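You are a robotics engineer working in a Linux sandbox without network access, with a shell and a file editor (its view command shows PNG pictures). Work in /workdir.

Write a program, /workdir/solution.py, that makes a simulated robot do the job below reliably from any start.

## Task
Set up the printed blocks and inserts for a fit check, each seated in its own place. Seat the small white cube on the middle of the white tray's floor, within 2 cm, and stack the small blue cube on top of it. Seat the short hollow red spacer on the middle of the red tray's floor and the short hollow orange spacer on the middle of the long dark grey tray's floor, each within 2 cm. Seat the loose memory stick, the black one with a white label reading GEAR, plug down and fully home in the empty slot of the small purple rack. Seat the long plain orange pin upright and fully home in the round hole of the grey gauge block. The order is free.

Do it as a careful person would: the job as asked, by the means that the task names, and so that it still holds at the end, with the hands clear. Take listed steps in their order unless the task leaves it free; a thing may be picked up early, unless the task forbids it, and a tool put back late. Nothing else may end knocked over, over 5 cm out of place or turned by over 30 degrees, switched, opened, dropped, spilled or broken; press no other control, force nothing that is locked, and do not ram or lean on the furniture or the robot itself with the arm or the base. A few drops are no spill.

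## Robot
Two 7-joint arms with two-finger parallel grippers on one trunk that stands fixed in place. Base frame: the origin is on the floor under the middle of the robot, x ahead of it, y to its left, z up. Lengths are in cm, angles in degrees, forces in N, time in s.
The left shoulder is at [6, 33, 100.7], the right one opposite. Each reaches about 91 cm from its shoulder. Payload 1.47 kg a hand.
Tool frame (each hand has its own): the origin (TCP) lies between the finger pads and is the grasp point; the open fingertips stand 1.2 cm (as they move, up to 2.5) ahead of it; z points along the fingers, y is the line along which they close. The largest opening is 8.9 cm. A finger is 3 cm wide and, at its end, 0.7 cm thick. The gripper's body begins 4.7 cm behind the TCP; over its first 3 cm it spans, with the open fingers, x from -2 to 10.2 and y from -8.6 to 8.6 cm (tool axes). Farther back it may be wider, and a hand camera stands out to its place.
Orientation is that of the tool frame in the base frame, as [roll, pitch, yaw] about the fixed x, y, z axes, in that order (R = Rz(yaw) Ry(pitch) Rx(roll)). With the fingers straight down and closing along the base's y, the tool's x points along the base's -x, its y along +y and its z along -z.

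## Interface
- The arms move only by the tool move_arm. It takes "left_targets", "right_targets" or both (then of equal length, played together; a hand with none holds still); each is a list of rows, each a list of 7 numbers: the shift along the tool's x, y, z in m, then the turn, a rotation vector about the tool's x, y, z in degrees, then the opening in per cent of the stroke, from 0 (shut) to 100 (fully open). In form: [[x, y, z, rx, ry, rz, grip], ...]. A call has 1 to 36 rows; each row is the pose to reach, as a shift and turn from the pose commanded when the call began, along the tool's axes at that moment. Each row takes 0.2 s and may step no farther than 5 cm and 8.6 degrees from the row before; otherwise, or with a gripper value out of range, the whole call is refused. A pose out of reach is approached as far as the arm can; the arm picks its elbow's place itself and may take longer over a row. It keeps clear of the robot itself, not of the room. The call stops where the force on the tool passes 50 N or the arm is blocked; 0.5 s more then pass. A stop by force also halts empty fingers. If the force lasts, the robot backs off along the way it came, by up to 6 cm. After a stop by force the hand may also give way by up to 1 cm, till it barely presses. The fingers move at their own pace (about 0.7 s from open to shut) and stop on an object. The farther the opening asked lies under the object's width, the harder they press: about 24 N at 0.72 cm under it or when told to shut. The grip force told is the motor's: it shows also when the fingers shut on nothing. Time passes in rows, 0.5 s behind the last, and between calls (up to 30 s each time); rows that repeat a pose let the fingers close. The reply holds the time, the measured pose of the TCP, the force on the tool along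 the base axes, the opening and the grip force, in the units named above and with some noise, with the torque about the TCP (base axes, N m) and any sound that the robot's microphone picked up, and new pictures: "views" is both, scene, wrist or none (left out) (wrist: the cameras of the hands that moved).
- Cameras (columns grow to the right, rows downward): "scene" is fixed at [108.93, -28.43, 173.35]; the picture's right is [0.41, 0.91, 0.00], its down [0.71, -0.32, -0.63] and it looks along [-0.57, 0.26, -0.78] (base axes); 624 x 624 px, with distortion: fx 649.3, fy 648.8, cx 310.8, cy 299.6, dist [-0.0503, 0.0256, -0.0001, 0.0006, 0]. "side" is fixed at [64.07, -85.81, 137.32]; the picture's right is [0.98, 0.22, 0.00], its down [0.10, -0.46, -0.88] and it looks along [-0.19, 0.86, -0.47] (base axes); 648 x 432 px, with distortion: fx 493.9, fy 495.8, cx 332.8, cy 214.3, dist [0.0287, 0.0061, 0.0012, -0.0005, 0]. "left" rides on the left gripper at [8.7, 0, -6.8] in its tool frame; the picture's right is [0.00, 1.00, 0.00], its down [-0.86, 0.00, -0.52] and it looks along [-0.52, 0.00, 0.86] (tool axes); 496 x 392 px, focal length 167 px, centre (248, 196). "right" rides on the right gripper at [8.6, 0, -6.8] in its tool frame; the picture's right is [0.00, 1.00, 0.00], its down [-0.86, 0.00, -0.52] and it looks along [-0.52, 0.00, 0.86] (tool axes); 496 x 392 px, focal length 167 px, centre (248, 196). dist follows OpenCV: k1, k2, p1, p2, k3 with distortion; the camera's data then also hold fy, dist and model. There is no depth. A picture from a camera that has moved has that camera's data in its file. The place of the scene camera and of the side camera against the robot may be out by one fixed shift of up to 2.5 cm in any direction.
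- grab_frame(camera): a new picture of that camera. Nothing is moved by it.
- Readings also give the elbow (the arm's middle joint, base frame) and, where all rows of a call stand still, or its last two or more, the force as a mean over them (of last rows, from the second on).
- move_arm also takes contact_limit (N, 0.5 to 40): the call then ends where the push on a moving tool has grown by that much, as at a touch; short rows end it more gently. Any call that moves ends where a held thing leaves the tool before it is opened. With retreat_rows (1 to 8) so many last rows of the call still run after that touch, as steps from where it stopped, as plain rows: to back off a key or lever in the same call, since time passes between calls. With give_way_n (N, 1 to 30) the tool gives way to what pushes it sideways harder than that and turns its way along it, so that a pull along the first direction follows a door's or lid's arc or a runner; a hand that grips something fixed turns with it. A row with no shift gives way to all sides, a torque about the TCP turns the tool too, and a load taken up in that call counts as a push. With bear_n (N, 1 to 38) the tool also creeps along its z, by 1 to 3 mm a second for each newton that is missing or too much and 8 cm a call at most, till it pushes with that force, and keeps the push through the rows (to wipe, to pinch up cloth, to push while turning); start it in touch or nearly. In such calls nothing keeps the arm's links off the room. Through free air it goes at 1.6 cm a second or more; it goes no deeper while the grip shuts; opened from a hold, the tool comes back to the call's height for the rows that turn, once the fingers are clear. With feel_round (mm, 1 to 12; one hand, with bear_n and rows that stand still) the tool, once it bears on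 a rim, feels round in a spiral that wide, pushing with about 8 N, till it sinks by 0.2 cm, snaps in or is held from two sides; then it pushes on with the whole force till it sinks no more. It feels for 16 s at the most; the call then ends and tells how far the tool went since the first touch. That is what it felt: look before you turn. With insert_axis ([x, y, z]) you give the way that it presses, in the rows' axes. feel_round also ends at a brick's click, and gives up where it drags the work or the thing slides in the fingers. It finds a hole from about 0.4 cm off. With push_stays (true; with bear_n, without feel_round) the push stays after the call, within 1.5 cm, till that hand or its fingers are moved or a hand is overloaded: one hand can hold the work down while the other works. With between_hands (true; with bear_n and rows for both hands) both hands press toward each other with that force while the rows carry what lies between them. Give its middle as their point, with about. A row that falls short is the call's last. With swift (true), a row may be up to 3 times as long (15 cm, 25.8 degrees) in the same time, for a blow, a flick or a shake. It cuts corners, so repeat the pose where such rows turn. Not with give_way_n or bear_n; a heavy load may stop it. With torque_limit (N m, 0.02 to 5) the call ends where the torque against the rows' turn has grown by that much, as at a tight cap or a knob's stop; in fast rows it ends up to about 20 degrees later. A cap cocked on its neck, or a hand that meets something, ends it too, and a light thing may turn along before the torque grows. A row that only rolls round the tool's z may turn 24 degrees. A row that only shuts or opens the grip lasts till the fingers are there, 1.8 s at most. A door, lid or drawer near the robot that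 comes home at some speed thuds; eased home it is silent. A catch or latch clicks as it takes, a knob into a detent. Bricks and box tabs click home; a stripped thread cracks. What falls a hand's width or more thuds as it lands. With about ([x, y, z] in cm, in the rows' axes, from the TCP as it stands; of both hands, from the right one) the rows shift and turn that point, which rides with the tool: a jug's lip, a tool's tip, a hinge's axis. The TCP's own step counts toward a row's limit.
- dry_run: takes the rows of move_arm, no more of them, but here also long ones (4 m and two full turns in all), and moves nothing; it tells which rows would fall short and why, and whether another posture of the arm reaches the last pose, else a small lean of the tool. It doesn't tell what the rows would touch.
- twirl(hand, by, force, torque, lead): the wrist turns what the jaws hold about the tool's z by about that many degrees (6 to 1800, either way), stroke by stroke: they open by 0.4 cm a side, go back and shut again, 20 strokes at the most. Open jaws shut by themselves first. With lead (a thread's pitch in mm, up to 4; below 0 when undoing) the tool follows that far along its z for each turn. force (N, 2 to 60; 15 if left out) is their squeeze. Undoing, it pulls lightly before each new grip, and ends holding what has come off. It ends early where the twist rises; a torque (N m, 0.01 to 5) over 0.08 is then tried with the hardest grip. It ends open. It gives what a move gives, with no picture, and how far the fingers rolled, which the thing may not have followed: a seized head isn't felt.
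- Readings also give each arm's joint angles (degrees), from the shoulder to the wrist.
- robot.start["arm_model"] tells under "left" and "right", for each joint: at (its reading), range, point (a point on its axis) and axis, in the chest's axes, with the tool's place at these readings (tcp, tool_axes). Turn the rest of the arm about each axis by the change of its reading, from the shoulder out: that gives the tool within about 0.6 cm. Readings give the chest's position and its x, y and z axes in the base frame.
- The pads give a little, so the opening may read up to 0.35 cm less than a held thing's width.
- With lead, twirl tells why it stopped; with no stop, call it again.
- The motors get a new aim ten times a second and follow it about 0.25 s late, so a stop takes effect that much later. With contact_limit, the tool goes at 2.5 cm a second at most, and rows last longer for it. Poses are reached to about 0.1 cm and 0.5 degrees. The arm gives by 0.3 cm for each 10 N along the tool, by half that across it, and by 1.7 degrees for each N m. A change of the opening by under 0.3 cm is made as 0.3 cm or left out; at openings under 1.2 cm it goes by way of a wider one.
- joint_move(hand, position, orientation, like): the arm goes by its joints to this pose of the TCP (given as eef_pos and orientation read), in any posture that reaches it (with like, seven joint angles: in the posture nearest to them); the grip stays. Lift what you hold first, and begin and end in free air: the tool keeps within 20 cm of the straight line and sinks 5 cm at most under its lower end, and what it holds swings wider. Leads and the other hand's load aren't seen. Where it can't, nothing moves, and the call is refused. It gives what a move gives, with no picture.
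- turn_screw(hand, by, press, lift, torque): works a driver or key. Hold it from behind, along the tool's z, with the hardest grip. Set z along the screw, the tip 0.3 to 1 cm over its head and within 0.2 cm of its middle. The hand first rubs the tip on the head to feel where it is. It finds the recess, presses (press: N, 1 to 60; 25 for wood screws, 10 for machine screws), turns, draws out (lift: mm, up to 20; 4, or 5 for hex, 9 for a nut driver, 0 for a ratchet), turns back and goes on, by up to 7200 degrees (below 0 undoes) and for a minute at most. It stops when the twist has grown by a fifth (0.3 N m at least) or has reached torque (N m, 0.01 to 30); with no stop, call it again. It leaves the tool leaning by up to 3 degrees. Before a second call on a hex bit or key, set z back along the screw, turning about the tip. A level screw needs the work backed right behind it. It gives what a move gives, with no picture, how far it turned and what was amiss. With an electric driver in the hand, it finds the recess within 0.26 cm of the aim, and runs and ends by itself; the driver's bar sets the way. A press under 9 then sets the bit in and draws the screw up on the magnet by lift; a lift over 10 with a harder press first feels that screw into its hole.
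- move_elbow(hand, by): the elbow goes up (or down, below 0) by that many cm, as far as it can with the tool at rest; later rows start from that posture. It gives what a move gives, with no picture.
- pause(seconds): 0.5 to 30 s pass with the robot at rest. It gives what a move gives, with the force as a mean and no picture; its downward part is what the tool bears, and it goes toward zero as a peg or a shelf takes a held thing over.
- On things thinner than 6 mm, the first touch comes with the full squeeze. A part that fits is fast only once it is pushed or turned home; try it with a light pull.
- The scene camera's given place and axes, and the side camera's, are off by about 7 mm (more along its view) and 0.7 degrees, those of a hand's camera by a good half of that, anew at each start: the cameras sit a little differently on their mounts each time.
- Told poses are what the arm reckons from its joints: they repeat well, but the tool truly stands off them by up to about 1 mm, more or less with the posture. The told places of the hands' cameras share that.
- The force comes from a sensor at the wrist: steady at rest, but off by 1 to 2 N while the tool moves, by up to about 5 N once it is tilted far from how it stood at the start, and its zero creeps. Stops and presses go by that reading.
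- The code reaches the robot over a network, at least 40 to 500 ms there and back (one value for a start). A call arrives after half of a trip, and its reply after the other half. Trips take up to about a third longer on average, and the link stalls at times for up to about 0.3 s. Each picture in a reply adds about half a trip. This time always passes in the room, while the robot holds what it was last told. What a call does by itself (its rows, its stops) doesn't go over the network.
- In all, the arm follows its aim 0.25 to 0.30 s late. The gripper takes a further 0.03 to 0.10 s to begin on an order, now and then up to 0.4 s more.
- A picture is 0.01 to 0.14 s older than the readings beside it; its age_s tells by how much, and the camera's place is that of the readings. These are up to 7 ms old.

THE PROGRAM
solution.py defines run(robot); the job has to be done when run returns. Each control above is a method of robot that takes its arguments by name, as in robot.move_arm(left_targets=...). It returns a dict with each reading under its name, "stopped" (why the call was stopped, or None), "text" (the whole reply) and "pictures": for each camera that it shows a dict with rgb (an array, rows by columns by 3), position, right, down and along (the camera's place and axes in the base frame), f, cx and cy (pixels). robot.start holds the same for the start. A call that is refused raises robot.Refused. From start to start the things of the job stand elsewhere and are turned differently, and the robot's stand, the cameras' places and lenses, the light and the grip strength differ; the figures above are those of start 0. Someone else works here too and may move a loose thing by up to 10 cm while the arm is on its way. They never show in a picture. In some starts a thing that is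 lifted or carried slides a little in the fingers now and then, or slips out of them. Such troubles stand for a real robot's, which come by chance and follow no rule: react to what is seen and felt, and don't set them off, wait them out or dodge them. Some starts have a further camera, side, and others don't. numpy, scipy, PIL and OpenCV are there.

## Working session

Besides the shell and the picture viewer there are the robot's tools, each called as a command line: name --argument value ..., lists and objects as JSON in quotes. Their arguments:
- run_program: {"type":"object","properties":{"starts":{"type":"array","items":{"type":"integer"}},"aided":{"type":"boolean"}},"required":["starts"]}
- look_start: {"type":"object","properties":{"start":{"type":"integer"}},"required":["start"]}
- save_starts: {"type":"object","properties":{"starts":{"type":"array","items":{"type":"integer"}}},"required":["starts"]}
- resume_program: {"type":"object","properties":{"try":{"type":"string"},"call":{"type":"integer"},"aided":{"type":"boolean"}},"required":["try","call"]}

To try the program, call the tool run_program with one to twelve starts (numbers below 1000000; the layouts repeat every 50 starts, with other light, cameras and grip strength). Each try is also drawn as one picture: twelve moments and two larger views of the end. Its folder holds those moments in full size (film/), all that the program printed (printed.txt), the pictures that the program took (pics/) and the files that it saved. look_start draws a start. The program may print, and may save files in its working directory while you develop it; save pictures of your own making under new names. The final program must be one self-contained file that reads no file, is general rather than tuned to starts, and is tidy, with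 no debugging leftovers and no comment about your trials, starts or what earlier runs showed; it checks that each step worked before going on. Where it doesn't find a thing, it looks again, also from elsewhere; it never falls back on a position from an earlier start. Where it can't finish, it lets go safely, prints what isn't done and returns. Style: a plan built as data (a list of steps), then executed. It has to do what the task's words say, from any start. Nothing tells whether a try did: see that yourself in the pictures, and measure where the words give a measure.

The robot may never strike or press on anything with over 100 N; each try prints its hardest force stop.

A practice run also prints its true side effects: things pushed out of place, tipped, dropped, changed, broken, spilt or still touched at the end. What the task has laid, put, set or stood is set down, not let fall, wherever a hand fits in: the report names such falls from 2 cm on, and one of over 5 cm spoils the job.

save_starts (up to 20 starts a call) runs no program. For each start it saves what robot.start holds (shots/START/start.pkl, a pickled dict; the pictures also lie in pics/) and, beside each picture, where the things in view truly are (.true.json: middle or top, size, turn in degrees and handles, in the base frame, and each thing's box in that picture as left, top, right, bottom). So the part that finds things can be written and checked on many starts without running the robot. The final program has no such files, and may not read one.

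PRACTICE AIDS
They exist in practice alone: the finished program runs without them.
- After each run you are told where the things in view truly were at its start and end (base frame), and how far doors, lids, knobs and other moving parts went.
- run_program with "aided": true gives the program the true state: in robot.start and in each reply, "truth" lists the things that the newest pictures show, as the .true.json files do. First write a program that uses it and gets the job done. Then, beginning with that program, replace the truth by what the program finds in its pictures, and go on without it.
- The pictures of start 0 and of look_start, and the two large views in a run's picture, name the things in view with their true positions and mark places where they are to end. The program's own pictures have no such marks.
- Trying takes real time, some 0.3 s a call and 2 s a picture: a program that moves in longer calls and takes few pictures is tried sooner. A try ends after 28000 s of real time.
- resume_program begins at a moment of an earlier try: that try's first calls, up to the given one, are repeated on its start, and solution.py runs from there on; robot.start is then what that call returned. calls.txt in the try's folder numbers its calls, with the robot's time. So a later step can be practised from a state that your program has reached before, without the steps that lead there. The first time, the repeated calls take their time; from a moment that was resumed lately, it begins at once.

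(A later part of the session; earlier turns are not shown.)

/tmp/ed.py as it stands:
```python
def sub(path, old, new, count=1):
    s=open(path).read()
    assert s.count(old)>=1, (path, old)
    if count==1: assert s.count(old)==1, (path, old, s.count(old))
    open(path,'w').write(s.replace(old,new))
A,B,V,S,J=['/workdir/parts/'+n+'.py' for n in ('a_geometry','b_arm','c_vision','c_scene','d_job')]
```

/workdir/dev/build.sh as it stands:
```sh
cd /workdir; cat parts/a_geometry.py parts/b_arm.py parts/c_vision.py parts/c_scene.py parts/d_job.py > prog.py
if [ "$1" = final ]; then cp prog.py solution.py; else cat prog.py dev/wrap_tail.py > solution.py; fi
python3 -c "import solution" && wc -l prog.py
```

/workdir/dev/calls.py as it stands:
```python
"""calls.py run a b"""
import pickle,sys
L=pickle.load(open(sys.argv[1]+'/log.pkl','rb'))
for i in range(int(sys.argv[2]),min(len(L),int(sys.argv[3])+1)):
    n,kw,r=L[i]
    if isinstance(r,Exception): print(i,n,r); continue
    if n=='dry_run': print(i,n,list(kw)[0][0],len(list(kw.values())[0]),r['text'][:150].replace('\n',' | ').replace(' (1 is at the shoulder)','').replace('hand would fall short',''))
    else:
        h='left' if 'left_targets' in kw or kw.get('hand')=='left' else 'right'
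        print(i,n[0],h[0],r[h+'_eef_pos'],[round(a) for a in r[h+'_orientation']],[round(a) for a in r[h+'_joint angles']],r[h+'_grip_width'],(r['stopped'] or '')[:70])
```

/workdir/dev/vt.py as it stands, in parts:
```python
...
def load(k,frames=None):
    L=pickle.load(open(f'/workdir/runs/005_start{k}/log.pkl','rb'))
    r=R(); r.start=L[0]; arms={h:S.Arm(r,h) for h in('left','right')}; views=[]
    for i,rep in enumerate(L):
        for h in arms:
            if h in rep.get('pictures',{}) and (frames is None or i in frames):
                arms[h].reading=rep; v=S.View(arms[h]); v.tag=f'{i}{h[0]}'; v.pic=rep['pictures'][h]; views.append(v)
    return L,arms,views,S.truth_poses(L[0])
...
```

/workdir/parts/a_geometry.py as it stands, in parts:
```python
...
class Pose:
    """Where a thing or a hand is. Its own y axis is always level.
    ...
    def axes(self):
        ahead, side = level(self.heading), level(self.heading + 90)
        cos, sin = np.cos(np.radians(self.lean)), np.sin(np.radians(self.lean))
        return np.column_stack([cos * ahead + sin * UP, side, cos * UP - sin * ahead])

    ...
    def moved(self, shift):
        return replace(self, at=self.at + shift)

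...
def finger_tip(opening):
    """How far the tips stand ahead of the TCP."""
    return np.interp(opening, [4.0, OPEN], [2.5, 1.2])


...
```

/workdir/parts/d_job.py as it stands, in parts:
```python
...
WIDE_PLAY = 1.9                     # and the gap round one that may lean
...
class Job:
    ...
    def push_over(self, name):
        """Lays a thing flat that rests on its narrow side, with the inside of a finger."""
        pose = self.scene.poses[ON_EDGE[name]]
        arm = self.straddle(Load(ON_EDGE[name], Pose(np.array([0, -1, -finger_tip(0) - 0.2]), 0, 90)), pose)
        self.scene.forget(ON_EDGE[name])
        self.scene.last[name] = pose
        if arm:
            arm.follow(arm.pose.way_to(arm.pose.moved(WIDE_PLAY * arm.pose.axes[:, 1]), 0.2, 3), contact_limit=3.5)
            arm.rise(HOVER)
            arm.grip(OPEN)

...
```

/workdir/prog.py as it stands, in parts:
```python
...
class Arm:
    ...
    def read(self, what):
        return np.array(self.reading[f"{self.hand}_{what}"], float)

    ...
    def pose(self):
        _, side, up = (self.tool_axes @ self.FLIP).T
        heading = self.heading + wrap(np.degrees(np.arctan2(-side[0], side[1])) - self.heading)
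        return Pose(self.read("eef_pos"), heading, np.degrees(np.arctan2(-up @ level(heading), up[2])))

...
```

```bash
cd /workdir && grep -n "DROP stick" -A6 runs/014_start106/trace.txt | cut -c1-100; cat > dev/resume_tail.py <<'EOF'

# ---- practice: begins anew from a resumed moment
PLAN=[s for s in PLAN if s.thing in %STEPS%]
_run2=run
def run(robot):
    import pickle
    s0=pickle.load(open('/workdir/runs/%RUN%/log.pkl','rb'))[0][2]
    for h in %ORDER%:
        robot.joint_move(hand=h,position=s0[h+'_eef_pos'],orientation=s0[h+'_orientation'],like=s0[h+'_joint angles'])
    r=robot.move_arm(left_targets=[[0]*6+[100]]*4,right_targets=[[0]*6+[100]]*4,views='wrist')
    class R:
        start={**s0,**r}; Refused=robot.Refused
        def __getattr__(s,n): return getattr(robot,n)
    _run2(R())
EOF
python3 dev/calls.py runs/014_start106 84 96 | cut -c1-90
```

```text
21:90 DROP stick (52.54 -11.26 96.87 h111 l34)
22-94 MISHAP bring test drop
23-101 check rack 0.70/0.70 (55.02 -19.97 90.66 h-0 l0) n=8
24-107 find stick 0.39 None n=0
25-110 find stick 0.32 None n=0
26-113 find stick 0.31 None n=0
27-116 find stick 0.29 None n=0
84 m r [51.95, 2.01, 96.21] [180, -50, 0] [124, 86, -96, 123, 83, 43, 0] 3.99 stopped in r
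85 m r [51.9, 2.11, 96.42] [-180, -50, 0] [124, 85, -97, 123, 83, 43, 0] 3.99 
86 m r [51.94, 2.03, 96.41] [-180, -50, 0] [124, 85, -97, 123, 83, 43, 0] 1.79 
87 m r [51.91, 2.08, 97.75] [-180, -50, 0] [124, 84, -98, 123, 81, 44, 0] 1.79 
88 dry_run r 14 every row is in reach
89 m r [52.24, -10.49, 100.19] [180, 6, 111] [96, 46, -94, 99, 40, 84, -114] 1.79 
90 m r [52.25, -10.49, 100.19] [180, 6, 111] [96, 46, -94, 99, 40, 84, -114] 4.29 
91 m r [52.25, -10.49, 100.19] [180, 6, 111] [96, 46, -94, 99, 40, 84, -114] 4.29 
92 m r [52.22, -10.52, 105.25] [-180, 6, 111] [94, 43, -95, 91, 37, 90, -112] 4.29 
93 m r [52.23, -10.51, 105.24] [-180, 6, 111] [94, 43, -95, 91, 38, 90, -112] 0.0 
94 m r [52.23, -10.51, 105.24] [-180, 6, 111] [94, 43, -95, 91, 38, 90, -112] 0.0 
95 m r [52.23, -10.51, 105.24] [-180, 6, 111] [94, 43, -95, 91, 38, 90, -112] 0.61 
96 m r [52.26, -10.52, 105.24] [180, 6, 111] [95, 43, -95, 92, 38, 90, -112] 0.61 
```

```bash
cd /workdir && cat > dev/build_resume.sh <<'EOF'
cd /workdir; bash dev/build.sh >/dev/null
sed -e "s|%STEPS%|$2|; s|%RUN%|$1|; s|%ORDER%|${3:-('right','left')}|" dev/resume_tail.py >> solution.py
python3 -c "import solution; print([s.thing for s in solution.PLAN])"
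EOF
bash dev/build_resume.sh 014_start106 "('stick',)"
```

```text
['stick']
```

resume_program --try "014_start106" --call 97 --aided true

```text
start 106: the program ran to its end; ended at 1311 s after 402 calls; force stops 0; side effects: none; picture: runs/021_start106/film.png
truly, at the start (base frame, cm): printed test cube middle [46.7, 4.2, 91.0], turned 93.0 degrees; finished parts tray top [73.0, -8.5, 90.3], turned -90.0 degrees; printed test cube middle [59.7, -9.7, 91.0], turned 147.0 degrees; printed spacer middle [54.6, -33.1, 91.0], turned 72.0 degrees; scrap tray top [61.9, -46.6, 90.3], turned -95.0 degrees; printed spacer middle [51.8, -28.2, 91.0], turned -136.0 degrees; small prints tray top [63.3, 30.1, 90.3], turned -142.0 degrees; memory stick middle [54.1, 2.0, 93.9], turned -90.0 degrees; left rack slot top [55.0, -18.3, 90.4], turned -90.0 degrees; printed test pin middle [65.2, 9.3, 93.0], turned 154.0 degrees; gauge bore top [55.0, 3.0, 90.5], turned -90.0 degrees; memory stick middle [55.0, -21.7, 93.0], turned -90.0 degrees; stick rack middle [55.0, -20.0, 90.7], turned -90.0 degrees; bore gauge middle [55.0, 3.0, 91.7], turned -90.0 degrees; scrap tray middle [61.9, -46.6, 91.7], turned -95.0 degrees; small prints tray middle [63.3, 30.1, 91.2], turned -142.0 degrees
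truly, at the end (base frame, cm): printed test cube middle [46.7, 4.2, 91.0], turned 93.0 degrees; finished parts tray top [73.0, -8.5, 90.3], turned -90.0 degrees; printed test cube middle [59.7, -9.7, 91.0], turned 147.0 degrees; printed spacer middle [61.9, -46.6, 91.4], turned 18.0 degrees; scrap tray top [61.9, -46.6, 90.3], turned -95.0 degrees; printed spacer middle [51.8, -28.2, 91.0], turned -136.0 degrees; small prints tray top [63.3, 30.1, 90.3], turned -142.0 degrees; memory stick middle [50.1, -14.5, 90.9], turned -62.0 degrees; left rack slot top [55.0, -18.3, 90.4], turned -90.0 degrees; printed test pin middle [65.2, 9.3, 93.0], turned 154.0 degrees; gauge bore top [55.0, 3.0, 90.5], turned -90.0 degrees
truly, parts that move: dryer start button slides from 0 (shut) to 2 (open) mm: -0 at the start, -0 to -0 on the way, -0 at the end; printer stop button slides from 0 (shut) to 2 (open) mm: -0 at the start, -0 to -0 on the way, -0 at the end; printer print button slides from 0 (shut) to 2 (open) mm: -0 at the start, -0 to -0 on the way, -0 at the end; printer power switch turns from -12 (shut) to 12 (open) degrees: 12 at the start, 12 to 12 on the way, 12 at the end; cable chain slides from 0 (shut) to 52 (open) mm: 0 at the start, 0 to 0 on the way, 0 at the end; printer home button slides from 0 (shut) to 2 (open) mm: -0 at the start, -0 to -0 on the way, -0 at the end; printer bed out button slides from 0 (shut) to 2 (open) mm: -0 at the start, -0 to -0 on the way, -0 at the end; printer unload button slides from 0 (shut) to 2 (open) mm: -0 at the start, -0 to -0 on the way, -0 at the end
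stick: the stick lay on its narrow side
stick: the stick lay on its narrow side
stick: the stick lay on its narrow side
stick: the stick lay on its narrow side
stick: the stick lay on its narrow side
stick: the stick lay on its narrow side
stick: the stick lay on its narrow side
stick: the stick lay on its narrow side
stick: the stick lay on its narrow side
stick: the stick lay on its narrow side
stick: the stick lay on its narrow side
stick: the stick lay on its narrow side
stick: the stick lay on its narrow side
stick: the stick lay on its narrow side
stick: the stick lay on its narrow side
Not done: stick.
```

```bash
cd /workdir && python3 - <<'EOF'
exec(open('/tmp/ed.py').read())
sub(J,'Pose(np.array([0, -1, -finger_tip(0) - 0.2]), 0, 90)','Pose(np.array([0, -1, -finger_tip(0)]), 0, 90)')
sub(J,'arm.pose.moved(WIDE_PLAY * arm.pose.axes[:, 1]), 0.2, 3)','arm.pose.moved(WIDE_PLAY * arm.pose.axes @ [0, 1, 0.45]), 0.2, 3)')
sub(J,'"""Lays a thing flat that rests on its narrow side, with the inside of a finger."""','"""Lays a thing flat that rests on its narrow side, with a rising stroke of one finger."""')
EOF
bash dev/build_resume.sh 014_start106 "('stick',)"; head -20 runs/021_start106/trace.txt | cut -c1-120
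```

```text
['stick']
13 discover bench 89.87 white tray:0.85 red tray:0.85 dark tray:0.86 gauge:0.76 rack:0.71
20 discover bench 89.88 pin:0.82 stick:0.36 white cube:0.63 blue cube:0.73 red spacer:0.83 orange spacer:0.81
23 discover bench 89.88 stick:0.31
26 discover bench 89.95 stick:0.31
29 discover bench 89.96 stick:0.31
33 discover bench 89.97 stick:0.28
36 discover bench 89.97 stick:0.28
39 discover bench 89.98 stick:0.31
42 discover bench 89.99 stick:0.31
45 discover bench 89.98 stick:0.30
48 discover bench 89.97 stick:0.34
52 discover bench 89.96 stick:0.34
55 discover bench 89.96 stick:0.34
59 discover bench 89.93 stick:0.33
62 discover bench 89.91 stick:0.30
69 find stick 0.30/0.36 None n=0
69 find stick on edge 0.63 (54.49 -12.03 90.83 h119 l90) n=2
73 lower right None
76 MISHAP perform the stick lay on its narrow side
79 check rack 0.71/0.71 (55.02 -19.96 90.63 h-0 l0) n=13
```

resume_program --try "014_start106" --call 97 --aided true

```text
start 106: the program ran to its end; ended at 622 s after 158 calls; force stops 0; side effects: none; picture: runs/022_start106/film.png
truly, at the start (base frame, cm): printed test cube middle [46.7, 4.2, 91.0], turned 93.0 degrees; finished parts tray top [73.0, -8.5, 90.3], turned -90.0 degrees; printed test cube middle [59.7, -9.7, 91.0], turned 147.0 degrees; printed spacer middle [54.6, -33.1, 91.0], turned 72.0 degrees; scrap tray top [61.9, -46.6, 90.3], turned -95.0 degrees; printed spacer middle [51.8, -28.2, 91.0], turned -136.0 degrees; small prints tray top [63.3, 30.1, 90.3], turned -142.0 degrees; memory stick middle [54.1, 2.0, 93.9], turned -90.0 degrees; left rack slot top [55.0, -18.3, 90.4], turned -90.0 degrees; printed test pin middle [65.2, 9.3, 93.0], turned 154.0 degrees; gauge bore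 top [55.0, 3.0, 90.5], turned -90.0 degrees; memory stick middle [55.0, -21.7, 93.0], turned -90.0 degrees; stick rack middle [55.0, -20.0, 90.7], turned -90.0 degrees; bore gauge middle [55.0, 3.0, 91.7], turned -90.0 degrees; scrap tray middle [61.9, -46.6, 91.7], turned -95.0 degrees; small prints tray middle [63.3, 30.1, 91.2], turned -142.0 degrees
truly, at the end (base frame, cm): printed test cube middle [46.7, 4.2, 91.0], turned 93.0 degrees; finished parts tray top [73.0, -8.5, 90.3], turned -90.0 degrees; printed test cube middle [59.7, -9.7, 91.0], turned 147.0 degrees; printed spacer middle [61.9, -46.6, 91.4], turned 18.0 degrees; scrap tray top [61.9, -46.6, 90.3], turned -95.0 degrees; printed spacer middle [51.8, -28.2, 91.0], turned -136.0 degrees; small prints tray top [63.3, 30.1, 90.3], turned -142.0 degrees; memory stick middle [55.0, -18.3, 93.0], turned 90.0 degrees; left rack slot top [55.0, -18.3, 90.4], turned -90.0 degrees; printed test pin middle [65.2, 9.3, 93.0], turned 154.0 degrees; gauge bore top [55.0, 3.0, 90.5], turned -90.0 degrees
truly, parts that move: printer stop button slides from 0 (shut) to 2 (open) mm: -0 at the start, -0 to -0 on the way, -0 at the end; printer print button slides from 0 (shut) to 2 (open) mm: -0 at the start, -0 to -0 on the way, -0 at the end; printer power switch turns from -12 (shut) to 12 (open) degrees: 12 at the start, 12 to 12 on the way, 12 at the end; cable chain slides from 0 (shut) to 52 (open) mm: 0 at the start, 0 to 0 on the way, 0 at the end
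stick: the stick lay on its narrow side
stick: the stick lay on its narrow side
Everything is seated.
```

```bash
cd /workdir && ls && wc -l parts/*.py && cat dev/build.sh && cat /tmp/ed.py
```

```text
dev
g.png
parts
parts_v1
parts_v2
parts_v3
pics
prog.py
runs
shots
solution.py
start0
  282 parts/a_geometry.py
  134 parts/b_arm.py
  204 parts/c_scene.py
   52 parts/c_truth.py
  401 parts/c_vision.py
  646 parts/d_job.py
 1719 total
cd /workdir; cat parts/a_geometry.py parts/b_arm.py parts/c_vision.py parts/c_scene.py parts/d_job.py > prog.py
if [ "$1" = final ]; then cp prog.py solution.py; else cat prog.py dev/wrap_tail.py > solution.py; fi
python3 -c "import solution" && wc -l prog.py
def sub(path, old, new, count=1):
    s=open(path).read()
    assert s.count(old)>=1, (path, old)
    if count==1: assert s.count(old)==1, (path, old, s.count(old))
    open(path,'w').write(s.replace(old,new))
A,B,V,S,J=['/workdir/parts/'+n+'.py' for n in ('a_geometry','b_arm','c_vision','c_scene','d_job')]
```

```bash
cd /workdir && cat parts/a_geometry.py parts/b_arm.py
```

```text
"""Sets up the printed blocks and inserts for a fit check.

Lengths are in cm and angles in degrees. Places are in the base frame unless a name says otherwise.
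"""
from contextlib import contextmanager, suppress
from dataclasses import dataclass, replace
from functools import cache, cached_property
from typing import Callable

import cv2
import numpy as np
from scipy import ndimage
from scipy.spatial.transform import Rotation


class Mishap(Exception):
    """Something did not go as planned, and the step has to be begun again."""


class DeadEnd(Mishap):
    """A mishap after which only a new survey of the bench can help."""


@contextmanager
def reported(what):
    """Tells of a failure of any kind, and lets the job go on."""
    try:
        yield
    except Exception as failure:
        print(f"{what}: {failure}")


def first(entry):
    return entry[0]


# ------------------------------------------------------------------------------------------ poses

UP = np.array([0.0, 0.0, 1.0])


def wrap(angle, period=360):
    return (angle + period / 2) % period - period / 2


def level(heading):
    """The level unit vector with this heading."""
    return np.array([np.cos(np.radians(heading)), np.sin(np.radians(heading)), 0.0])


@dataclass(frozen=True, eq=False)
class Pose:
    """Where a thing or a hand is. Its own y axis is always level.

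    At lean 0 its z axis points up and its x axis along the heading. Leaning swings its foot (a hand's
    fingers) toward the heading, so at lean 90 it lies flat. A hand's camera is on its +x side.
    """
    at: np.ndarray
    heading: float = 0.0
    lean: float = 0.0

    @cached_property
    def axes(self):
        ahead, side = level(self.heading), level(self.heading + 90)
        cos, sin = np.cos(np.radians(self.lean)), np.sin(np.radians(self.lean))
        return np.column_stack([cos * ahead + sin * UP, side, cos * UP - sin * ahead])

    @property
    def lying(self):
        return bool(abs(self.lean) > 45)

    def place(self, points):
        """Takes points from this pose's own axes into the base frame."""
        return self.at + np.asarray(points, float) @ self.axes.T

    def local(self, points):
        return (np.asarray(points, float) - self.at) @ self.axes

    def moved(self, shift):
        return replace(self, at=self.at + shift)

    def raised(self, height):
        return self.moved([0, 0, height])

    def way_to(self, other, step, turn):
        """Evenly spaced poses up to the other one, at most step and turn apart."""
        shift, swing, tip = other.at - self.at, other.heading - self.heading, other.lean - self.lean
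        count = max(1, int(np.ceil(max(np.linalg.norm(shift) / step, np.hypot(swing, tip) / turn))))
        return [Pose(self.at + t * shift, self.heading + t * swing, self.lean + t * tip)
                for t in np.arange(1, count + 1) / count]

    def carried(self, hold):
        """The pose of a thing that this hand has in that hold (its pose in the hand's own axes)."""
        return Pose(self.place(hold.at), self.heading + hold.heading, self.lean + hold.lean)

    def carrier(self, hold):
        """The pose of the hand that has this thing in that hold."""
        hand = Pose(self.at, self.heading - hold.heading, self.lean - hold.lean)
        return hand.moved(-hand.axes @ hold.at)


# ----------------------------------------------------------------------------------------- things

def outline(length, width, radius=0.0, corner_points=5):
    """The corners, anticlockwise, of a rectangle whose corners are rounded with this radius."""
    turns = np.linspace(0, 90, corner_points) if radius else [0]
    signs = [(1, 1), (-1, 1), (-1, -1), (1, -1)]
    return np.array([np.multiply(sign, [length / 2 - radius, width / 2 - radius]) + radius * level(90 * k + turn)[:2]
                     for k, sign in enumerate(signs) for turn in turns])


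def circle(diameter):
    return np.array([diameter / 2 * level(turn)[:2] for turn in range(0, 360, 15)])


@dataclass(frozen=True, eq=False)
class Prism:
    """A convex part of a thing, in the thing's own axes."""
    ring: np.ndarray
    bottom: float
    top: float
    colour: str
    hollow: np.ndarray = None       # the ring of a hole or a tray's inside
    floor: float = None             # how high a tray's inside lies

    @cached_property
    def corners(self):
        return np.array([[x, y, z] for z in (self.bottom, self.top) for x, y in self.ring])


@dataclass(frozen=True, eq=False)
class Kind:
    """The make of a thing. Its own origin is its middle, and its z axis points up when it stands."""
    size: tuple
    parts: tuple
    period: float                   # it looks the same after a turn by this much; 0 if it is round
    leans: tuple = (0,)             # the ways it can rest
    bare: float = None              # how much of its foot the fingers leave free; None if it is not to be lifted

    def half_height(self, lean):
        return self.size[2 if abs(lean) < 45 else 0] / 2

    @cached_property
    def corners(self):
        return np.vstack([part.corners for part in self.parts])


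def cube(colour):
    return Kind((2, 2, 2), (Prism(outline(2, 2), -1, 1, colour),), period=90, bare=0.3)


def rod(colour, height, bare, hollow=None):
    part = Prism(circle(2.4), -height / 2, height / 2, colour, hollow)
    return Kind((2.4, 2.4, height), (part,), period=0, leans=(0, 90), bare=bare)


def stick(body, plug):
    parts = Prism(outline(*body), -1.4, 2.6, "black"), Prism(outline(*plug), -2.6, -1.4, "steel")
    return Kind((*body, 5.2), parts, period=180, leans=(90,), bare=2.0)


def tray(colour, width, length, height):
    inside = outline(width - 1.4, length - 1.4, 1.2)
    part = Prism(outline(width, length, 1.9), -height / 2, height / 2, colour, inside, TRAY_FLOOR - height / 2)
    return Kind((width, length, height), (part,), period=180)


TRAY_FLOOR = 0.35
SLOT = np.array([0, 1.7])           # the rack's empty slot; the other stick stands opposite
KINDS = {
    "white tray": tray("white", 16.85, 24.85, 3.0),
    "red tray": tray("red", 13.85, 15.85, 3.5),
    "dark tray": tray("dark", 14.85, 34.85, 2.5),
    "gauge": Kind((6, 7, 3.5), (Prism(outline(6, 7), -1.75, 1.75, "grey", circle(2.5)),), period=180),
    "rack": Kind((3.2, 6.4, 1.4), (Prism(outline(3.2, 6.4), -0.7, 0.7, "purple", outline(0.7, 1.5) + SLOT),
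                                   Prism(outline(0.8, 1.8) - SLOT, 0.9, 4.9, "white")), period=360),
    "pin": rod("orange", 6, bare=3.5),
    "stick": stick((0.8, 1.8), (0.45, 1.2)),
    "stick on edge": stick((1.8, 0.8), (1.2, 0.45)),
    "white cube": cube("white"),
    "blue cube": cube("blue"),
    "red spacer": rod("red", 2, bare=0.3, hollow=circle(1.0)),
    "orange spacer": rod("orange", 2, bare=0.3, hollow=circle(1.0)),
}
# What a thing is taken for when it has fallen onto its narrow side.
ON_EDGE = {"stick": "stick on edge"}
# Where a thing's middle is when it is home in a hole, in the axes of what has the hole.
HOMES = {"stick": ("rack", (*SLOT, 2.3)), "pin": ("gauge", (0, 0, 1.75))}


# -------------------------------------------------------------------------- the hand and its room

OPEN = 8.88
FINGER_HALF_WIDTH = 1.5
CAMERA = np.array([8.7, 0, 6.8])    # in the hand's own axes


def finger_tip(opening):
    """How far the tips stand ahead of the TCP."""
    return np.interp(opening, [4.0, OPEN], [2.5, 1.2])


def hand_boxes(opening):
    """Boxes round the hand, as low and high corners in its own axes."""
    gap, tip = opening / 2, -finger_tip(opening)
    finger = [((-1.5, gap, tip), (1.5, gap + 0.7, tip + 1.3)),
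              ((-1.5, gap, tip + 1.3), (1.5, gap + 1.0, tip + 3.6)),
              ((-1.7, gap, tip + 3.6), (1.7, gap + 2.6, 3.5)),
              ((-2.0, 1.0, 3.5), (2.0, gap + 4.5, 8.5))]
    mirrored = [((x0, -y1, z0), (x1, -y0, z1)) for (x0, y0, z0), (x1, y1, z1) in finger]
    body = [((-2.7, -5.5, 4.4), (2.7, 5.5, 8.0)), ((-4.1, -5.5, 8.0), (4.1, 5.5, 28.0)),
            ((-6.2, -1.9, 7.8), (-3.5, 1.9, 12.3)), ((3.7, -1.8, 8.0), (9.5, 1.8, 12.8))]
    camera = [((7.3, -1.8, 5.6), (10.6, 1.8, 8.0)), ((7.3, -1.8, 7.0), (11.8, 1.8, 10.2))]
    return np.array(finger + mirrored + body + camera)


def skin(low, high, spacing):
    """Points all over the faces of a box."""
    ticks = [np.linspace(a, b, 1 + int(np.ceil((b - a) / spacing))) for a, b in zip(low, high)]
    points = np.stack(np.meshgrid(*ticks), -1).reshape(-1, 3)
    return points[((points == low) | (points == high)).any(1)]


@cache
def hand_points(opening):
    return np.vstack([skin(low, high, 0.5 if low[2] < 0 else 1.2) for low, high in hand_boxes(opening)])


CLEARANCE = 1.3                     # how high over things a hand or its load passes
CELL = 0.2                          # the maps of the bench have cells of this size
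MAP_ORIGIN = np.array([15.0, -85.0])
MAP_SHAPE = (450, 850)


def cells(points):
    index = np.clip(np.rint((points[..., :2] - MAP_ORIGIN) / CELL).astype(int), 0, np.subtract(MAP_SHAPE, 1))
    return index[..., 0], index[..., 1]


def fill(picture, points, value):
    """Sets the cells of a map that lie under a convex body."""
    hull = cv2.convexHull(np.float32((points[:, :2] - MAP_ORIGIN)[:, ::-1] / CELL))
    cv2.fillConvexPoly(picture, np.int32(np.rint(hull * 16)), float(value), shift=4)


def height_map(ground, poses):
    """The ground with these things standing on it."""
    heights = ground.copy()
    for name, pose in poses.items():
        for part in KINDS[name].parts:
            own, corners = np.zeros_like(heights), pose.place(part.corners)
            fill(own, corners, corners[:, 2].max())
            if part.floor is not None:
                floor = pose.place([[x, y, part.floor] for x, y in part.hollow - 0.6 * np.sign(part.hollow)])
                fill(own, floor, floor[0, 2])
            np.maximum(heights, own, out=heights)
    return heights


def disc(radius):
    return cv2.getStructuringElement(cv2.MORPH_ELLIPSE, (2 * round(radius / CELL) + 1,) * 2)


class Terrain:
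    """Tells how much room there is round points above a height map."""
    MARGINS = (2.0, 1.0, 0.6, 0.2)

    def __init__(self, heights):
        self.heights = heights
        self.widened = [cv2.dilate(heights, disc(margin)) for margin in self.MARGINS]

    def room(self, points):
        """How far the points could be moved sideways without touching; 0 if they are not clear."""
        under = cells(points)
        return next((margin for margin, heights in zip(self.MARGINS, self.widened)
                     if (points[:, 2] > heights[under]).all()), 0)

    def lift_needed(self, points):
        """How far the points have to go up to be well clear of everything."""
        return (self.widened[0][cells(points)] + CLEARANCE - points[:, 2]).max()


# ------------------------------------------------------------------------------------------- arms

class Arm:
    """One arm. Every move is laid out from the measured pose, and checked."""
    FLIP = np.diag([1.0, -1.0, -1.0])       # from a hand's own axes to the tool's
    MOST_ROWS = 36
    SQUEEZE = 1.5                           # the fingers are told to close this far under a thing's width
    WRIST_BACK, WRIST_ASIDE, STRETCH = 24.7, 7.6, 63.0
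    EASY_POSTURE = (-10, -42, -20, 112, -9, 98, -27)    # when parked, with all joints far from their ends

    def __init__(self, robot, hand):
        self.robot, self.hand, self.reading = robot, hand, robot.start
        self.shoulder = np.add(robot.start["chest position"],
                               robot.start["arm_model"][hand]["point"][0] @ np.array(robot.start["chest axes"]))
        self.side = np.sign(self.shoulder[1])
        camera = robot.start["pictures"][hand]
        self.mount = np.array([camera[key] for key in ("right", "down", "along")]) @ (camera["position"] - self.read("eef_pos"))
        self.mount_error = np.zeros(6)      # the camera's true shift and turn against its told place, in its own axes
        self.opening = OPEN
        self.heading = self.bearing(self.read("eef_pos"))
        self.heading = self.pose.heading

    def read(self, what):
        return np.array(self.reading[f"{self.hand}_{what}"], float)

    @property
    def tool_axes(self):
        return Rotation.from_euler("xyz", self.read("orientation"), degrees=True).as_matrix()

    @property
    def pose(self):
        _, side, up = (self.tool_axes @ self.FLIP).T
        heading = self.heading + wrap(np.degrees(np.arctan2(-side[0], side[1])) - self.heading)
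        return Pose(self.read("eef_pos"), heading, np.degrees(np.arctan2(-up @ level(heading), up[2])))

    def bearing(self, at):
        return np.degrees(np.arctan2(at[1] - self.shoulder[1], at[0] - self.shoulder[0]))

    def unwound(self, pose):
        """The same pose, with the heading that the wrist reaches without a full turn."""
        bearing = self.bearing(pose.at)
        return replace(pose, heading=bearing + wrap(pose.heading - bearing))

    def strain(self, pose):
        """How awkward a pose is for this arm; infinite if it is out of reach."""
        x, y, z = pose.local(self.shoulder)
        stretch = np.hypot(np.hypot(x, y) - self.WRIST_ASIDE, z - self.WRIST_BACK)
        if stretch > self.STRETCH:
            return np.inf
        twist = wrap(pose.heading - self.bearing(pose.at))
        return (twist / 70) ** 2 + (max(stretch - 55, 0) / 4) ** 2 + (max(25 - stretch, 0) / 4) ** 2

    def rows(self, poses):
        at, axes = self.read("eef_pos"), self.tool_axes
        turns = Rotation.from_matrix([axes.T @ pose.axes @ self.FLIP for pose in poses]).as_rotvec(degrees=True)
        return [[*map(float, (pose.at - at) @ axes / 100), *map(float, turn), self.grip_percent]
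                for pose, turn in zip(poses, turns)]

    @property
    def grip_percent(self):
        return float(100 * self.opening / OPEN)

    def can_follow(self, *legs):
        """Whether it could go through these lists of poses, one after the other."""
        poses = [pose for leg in legs for pose in leg[::-(1 + len(leg) // 16)][::-1]]
        try:
            reply = self.robot.dry_run(**{f"{self.hand}_targets": self.rows(poses)})
        except self.robot.Refused:
            return False
        return not any("fall short" in key for key in reply)

    def send(self, rows, **options):
        try:
            self.reading = self.robot.move_arm(**{f"{self.hand}_targets": rows}, **options)
        except self.robot.Refused as refusal:
            raise Mishap(f"a move was refused: {refusal}") from None
        self.heading = self.pose.heading
        return self.reading["stopped"]

    def follow(self, poses, **options):
        """Goes through the poses; returns why it stopped early, or None."""
        for begin in range(0, len(poses), self.MOST_ROWS):
            batch = poses[begin:begin + self.MOST_ROWS]
            self.heading = (self.heading + batch[-1].heading) / 2
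            if stopped := self.send(self.rows(batch), **options):
                return stopped
        if len(self.pose.way_to(poses[-1], 1, 3)) > 1:
            raise Mishap(f"the {self.hand} hand fell short of its pose")
        return None

    def go(self, poses):
        if stopped := self.follow(poses):
            raise Mishap(stopped)

    def move(self, pose, step=3.0):
        self.go(self.pose.way_to(pose, step, 7))

    def rise(self, height):
        self.move(self.pose.raised(height), step=1.0)

    def lower(self, pose, past=0.0, slow=1.0, force=3.5):
        """Goes down to a pose and so far past it, slowly at the end; returns how high over it a touch came, or None."""
        near = pose.raised(min(slow, self.pose.at[2] - pose.at[2]))
        stopped = self.follow(self.pose.way_to(near, 0.5, 3) + near.way_to(pose.raised(-past), 0.08, 3), contact_limit=force)
        return self.pose.at[2] - pose.at[2] if stopped else None

    def stand(self, rows=1, **options):
        return self.send([[0.0] * 6 + [self.grip_percent]] * rows, **options)

    def grip(self, opening):
        self.opening = opening
        self.stand()

    def close_on(self, width):
        self.grip(max(0, width - self.SQUEEZE))

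    def holds(self, width):
        return self.opening < width and abs(self.read("grip_width") - width + 0.1) < 0.35

    def is_over(self, pose):
        return len(self.pose.way_to(pose.raised(self.pose.at[2] - pose.at[2]), 2.5, 10)) == 1

    def look(self):
        self.stand(views="wrist")
        return View(self)

    def untangle(self):
        """When parked: goes back to the easy posture, if the joints have drifted from it."""
        if np.abs(self.read("joint angles") - self.EASY_POSTURE).max() > 35:
            with suppress(self.robot.Refused):
                self.reading = self.robot.joint_move(hand=self.hand, position=self.read("eef_pos").tolist(),
                                                     orientation=self.read("orientation").tolist(), like=list(self.EASY_POSTURE))
```

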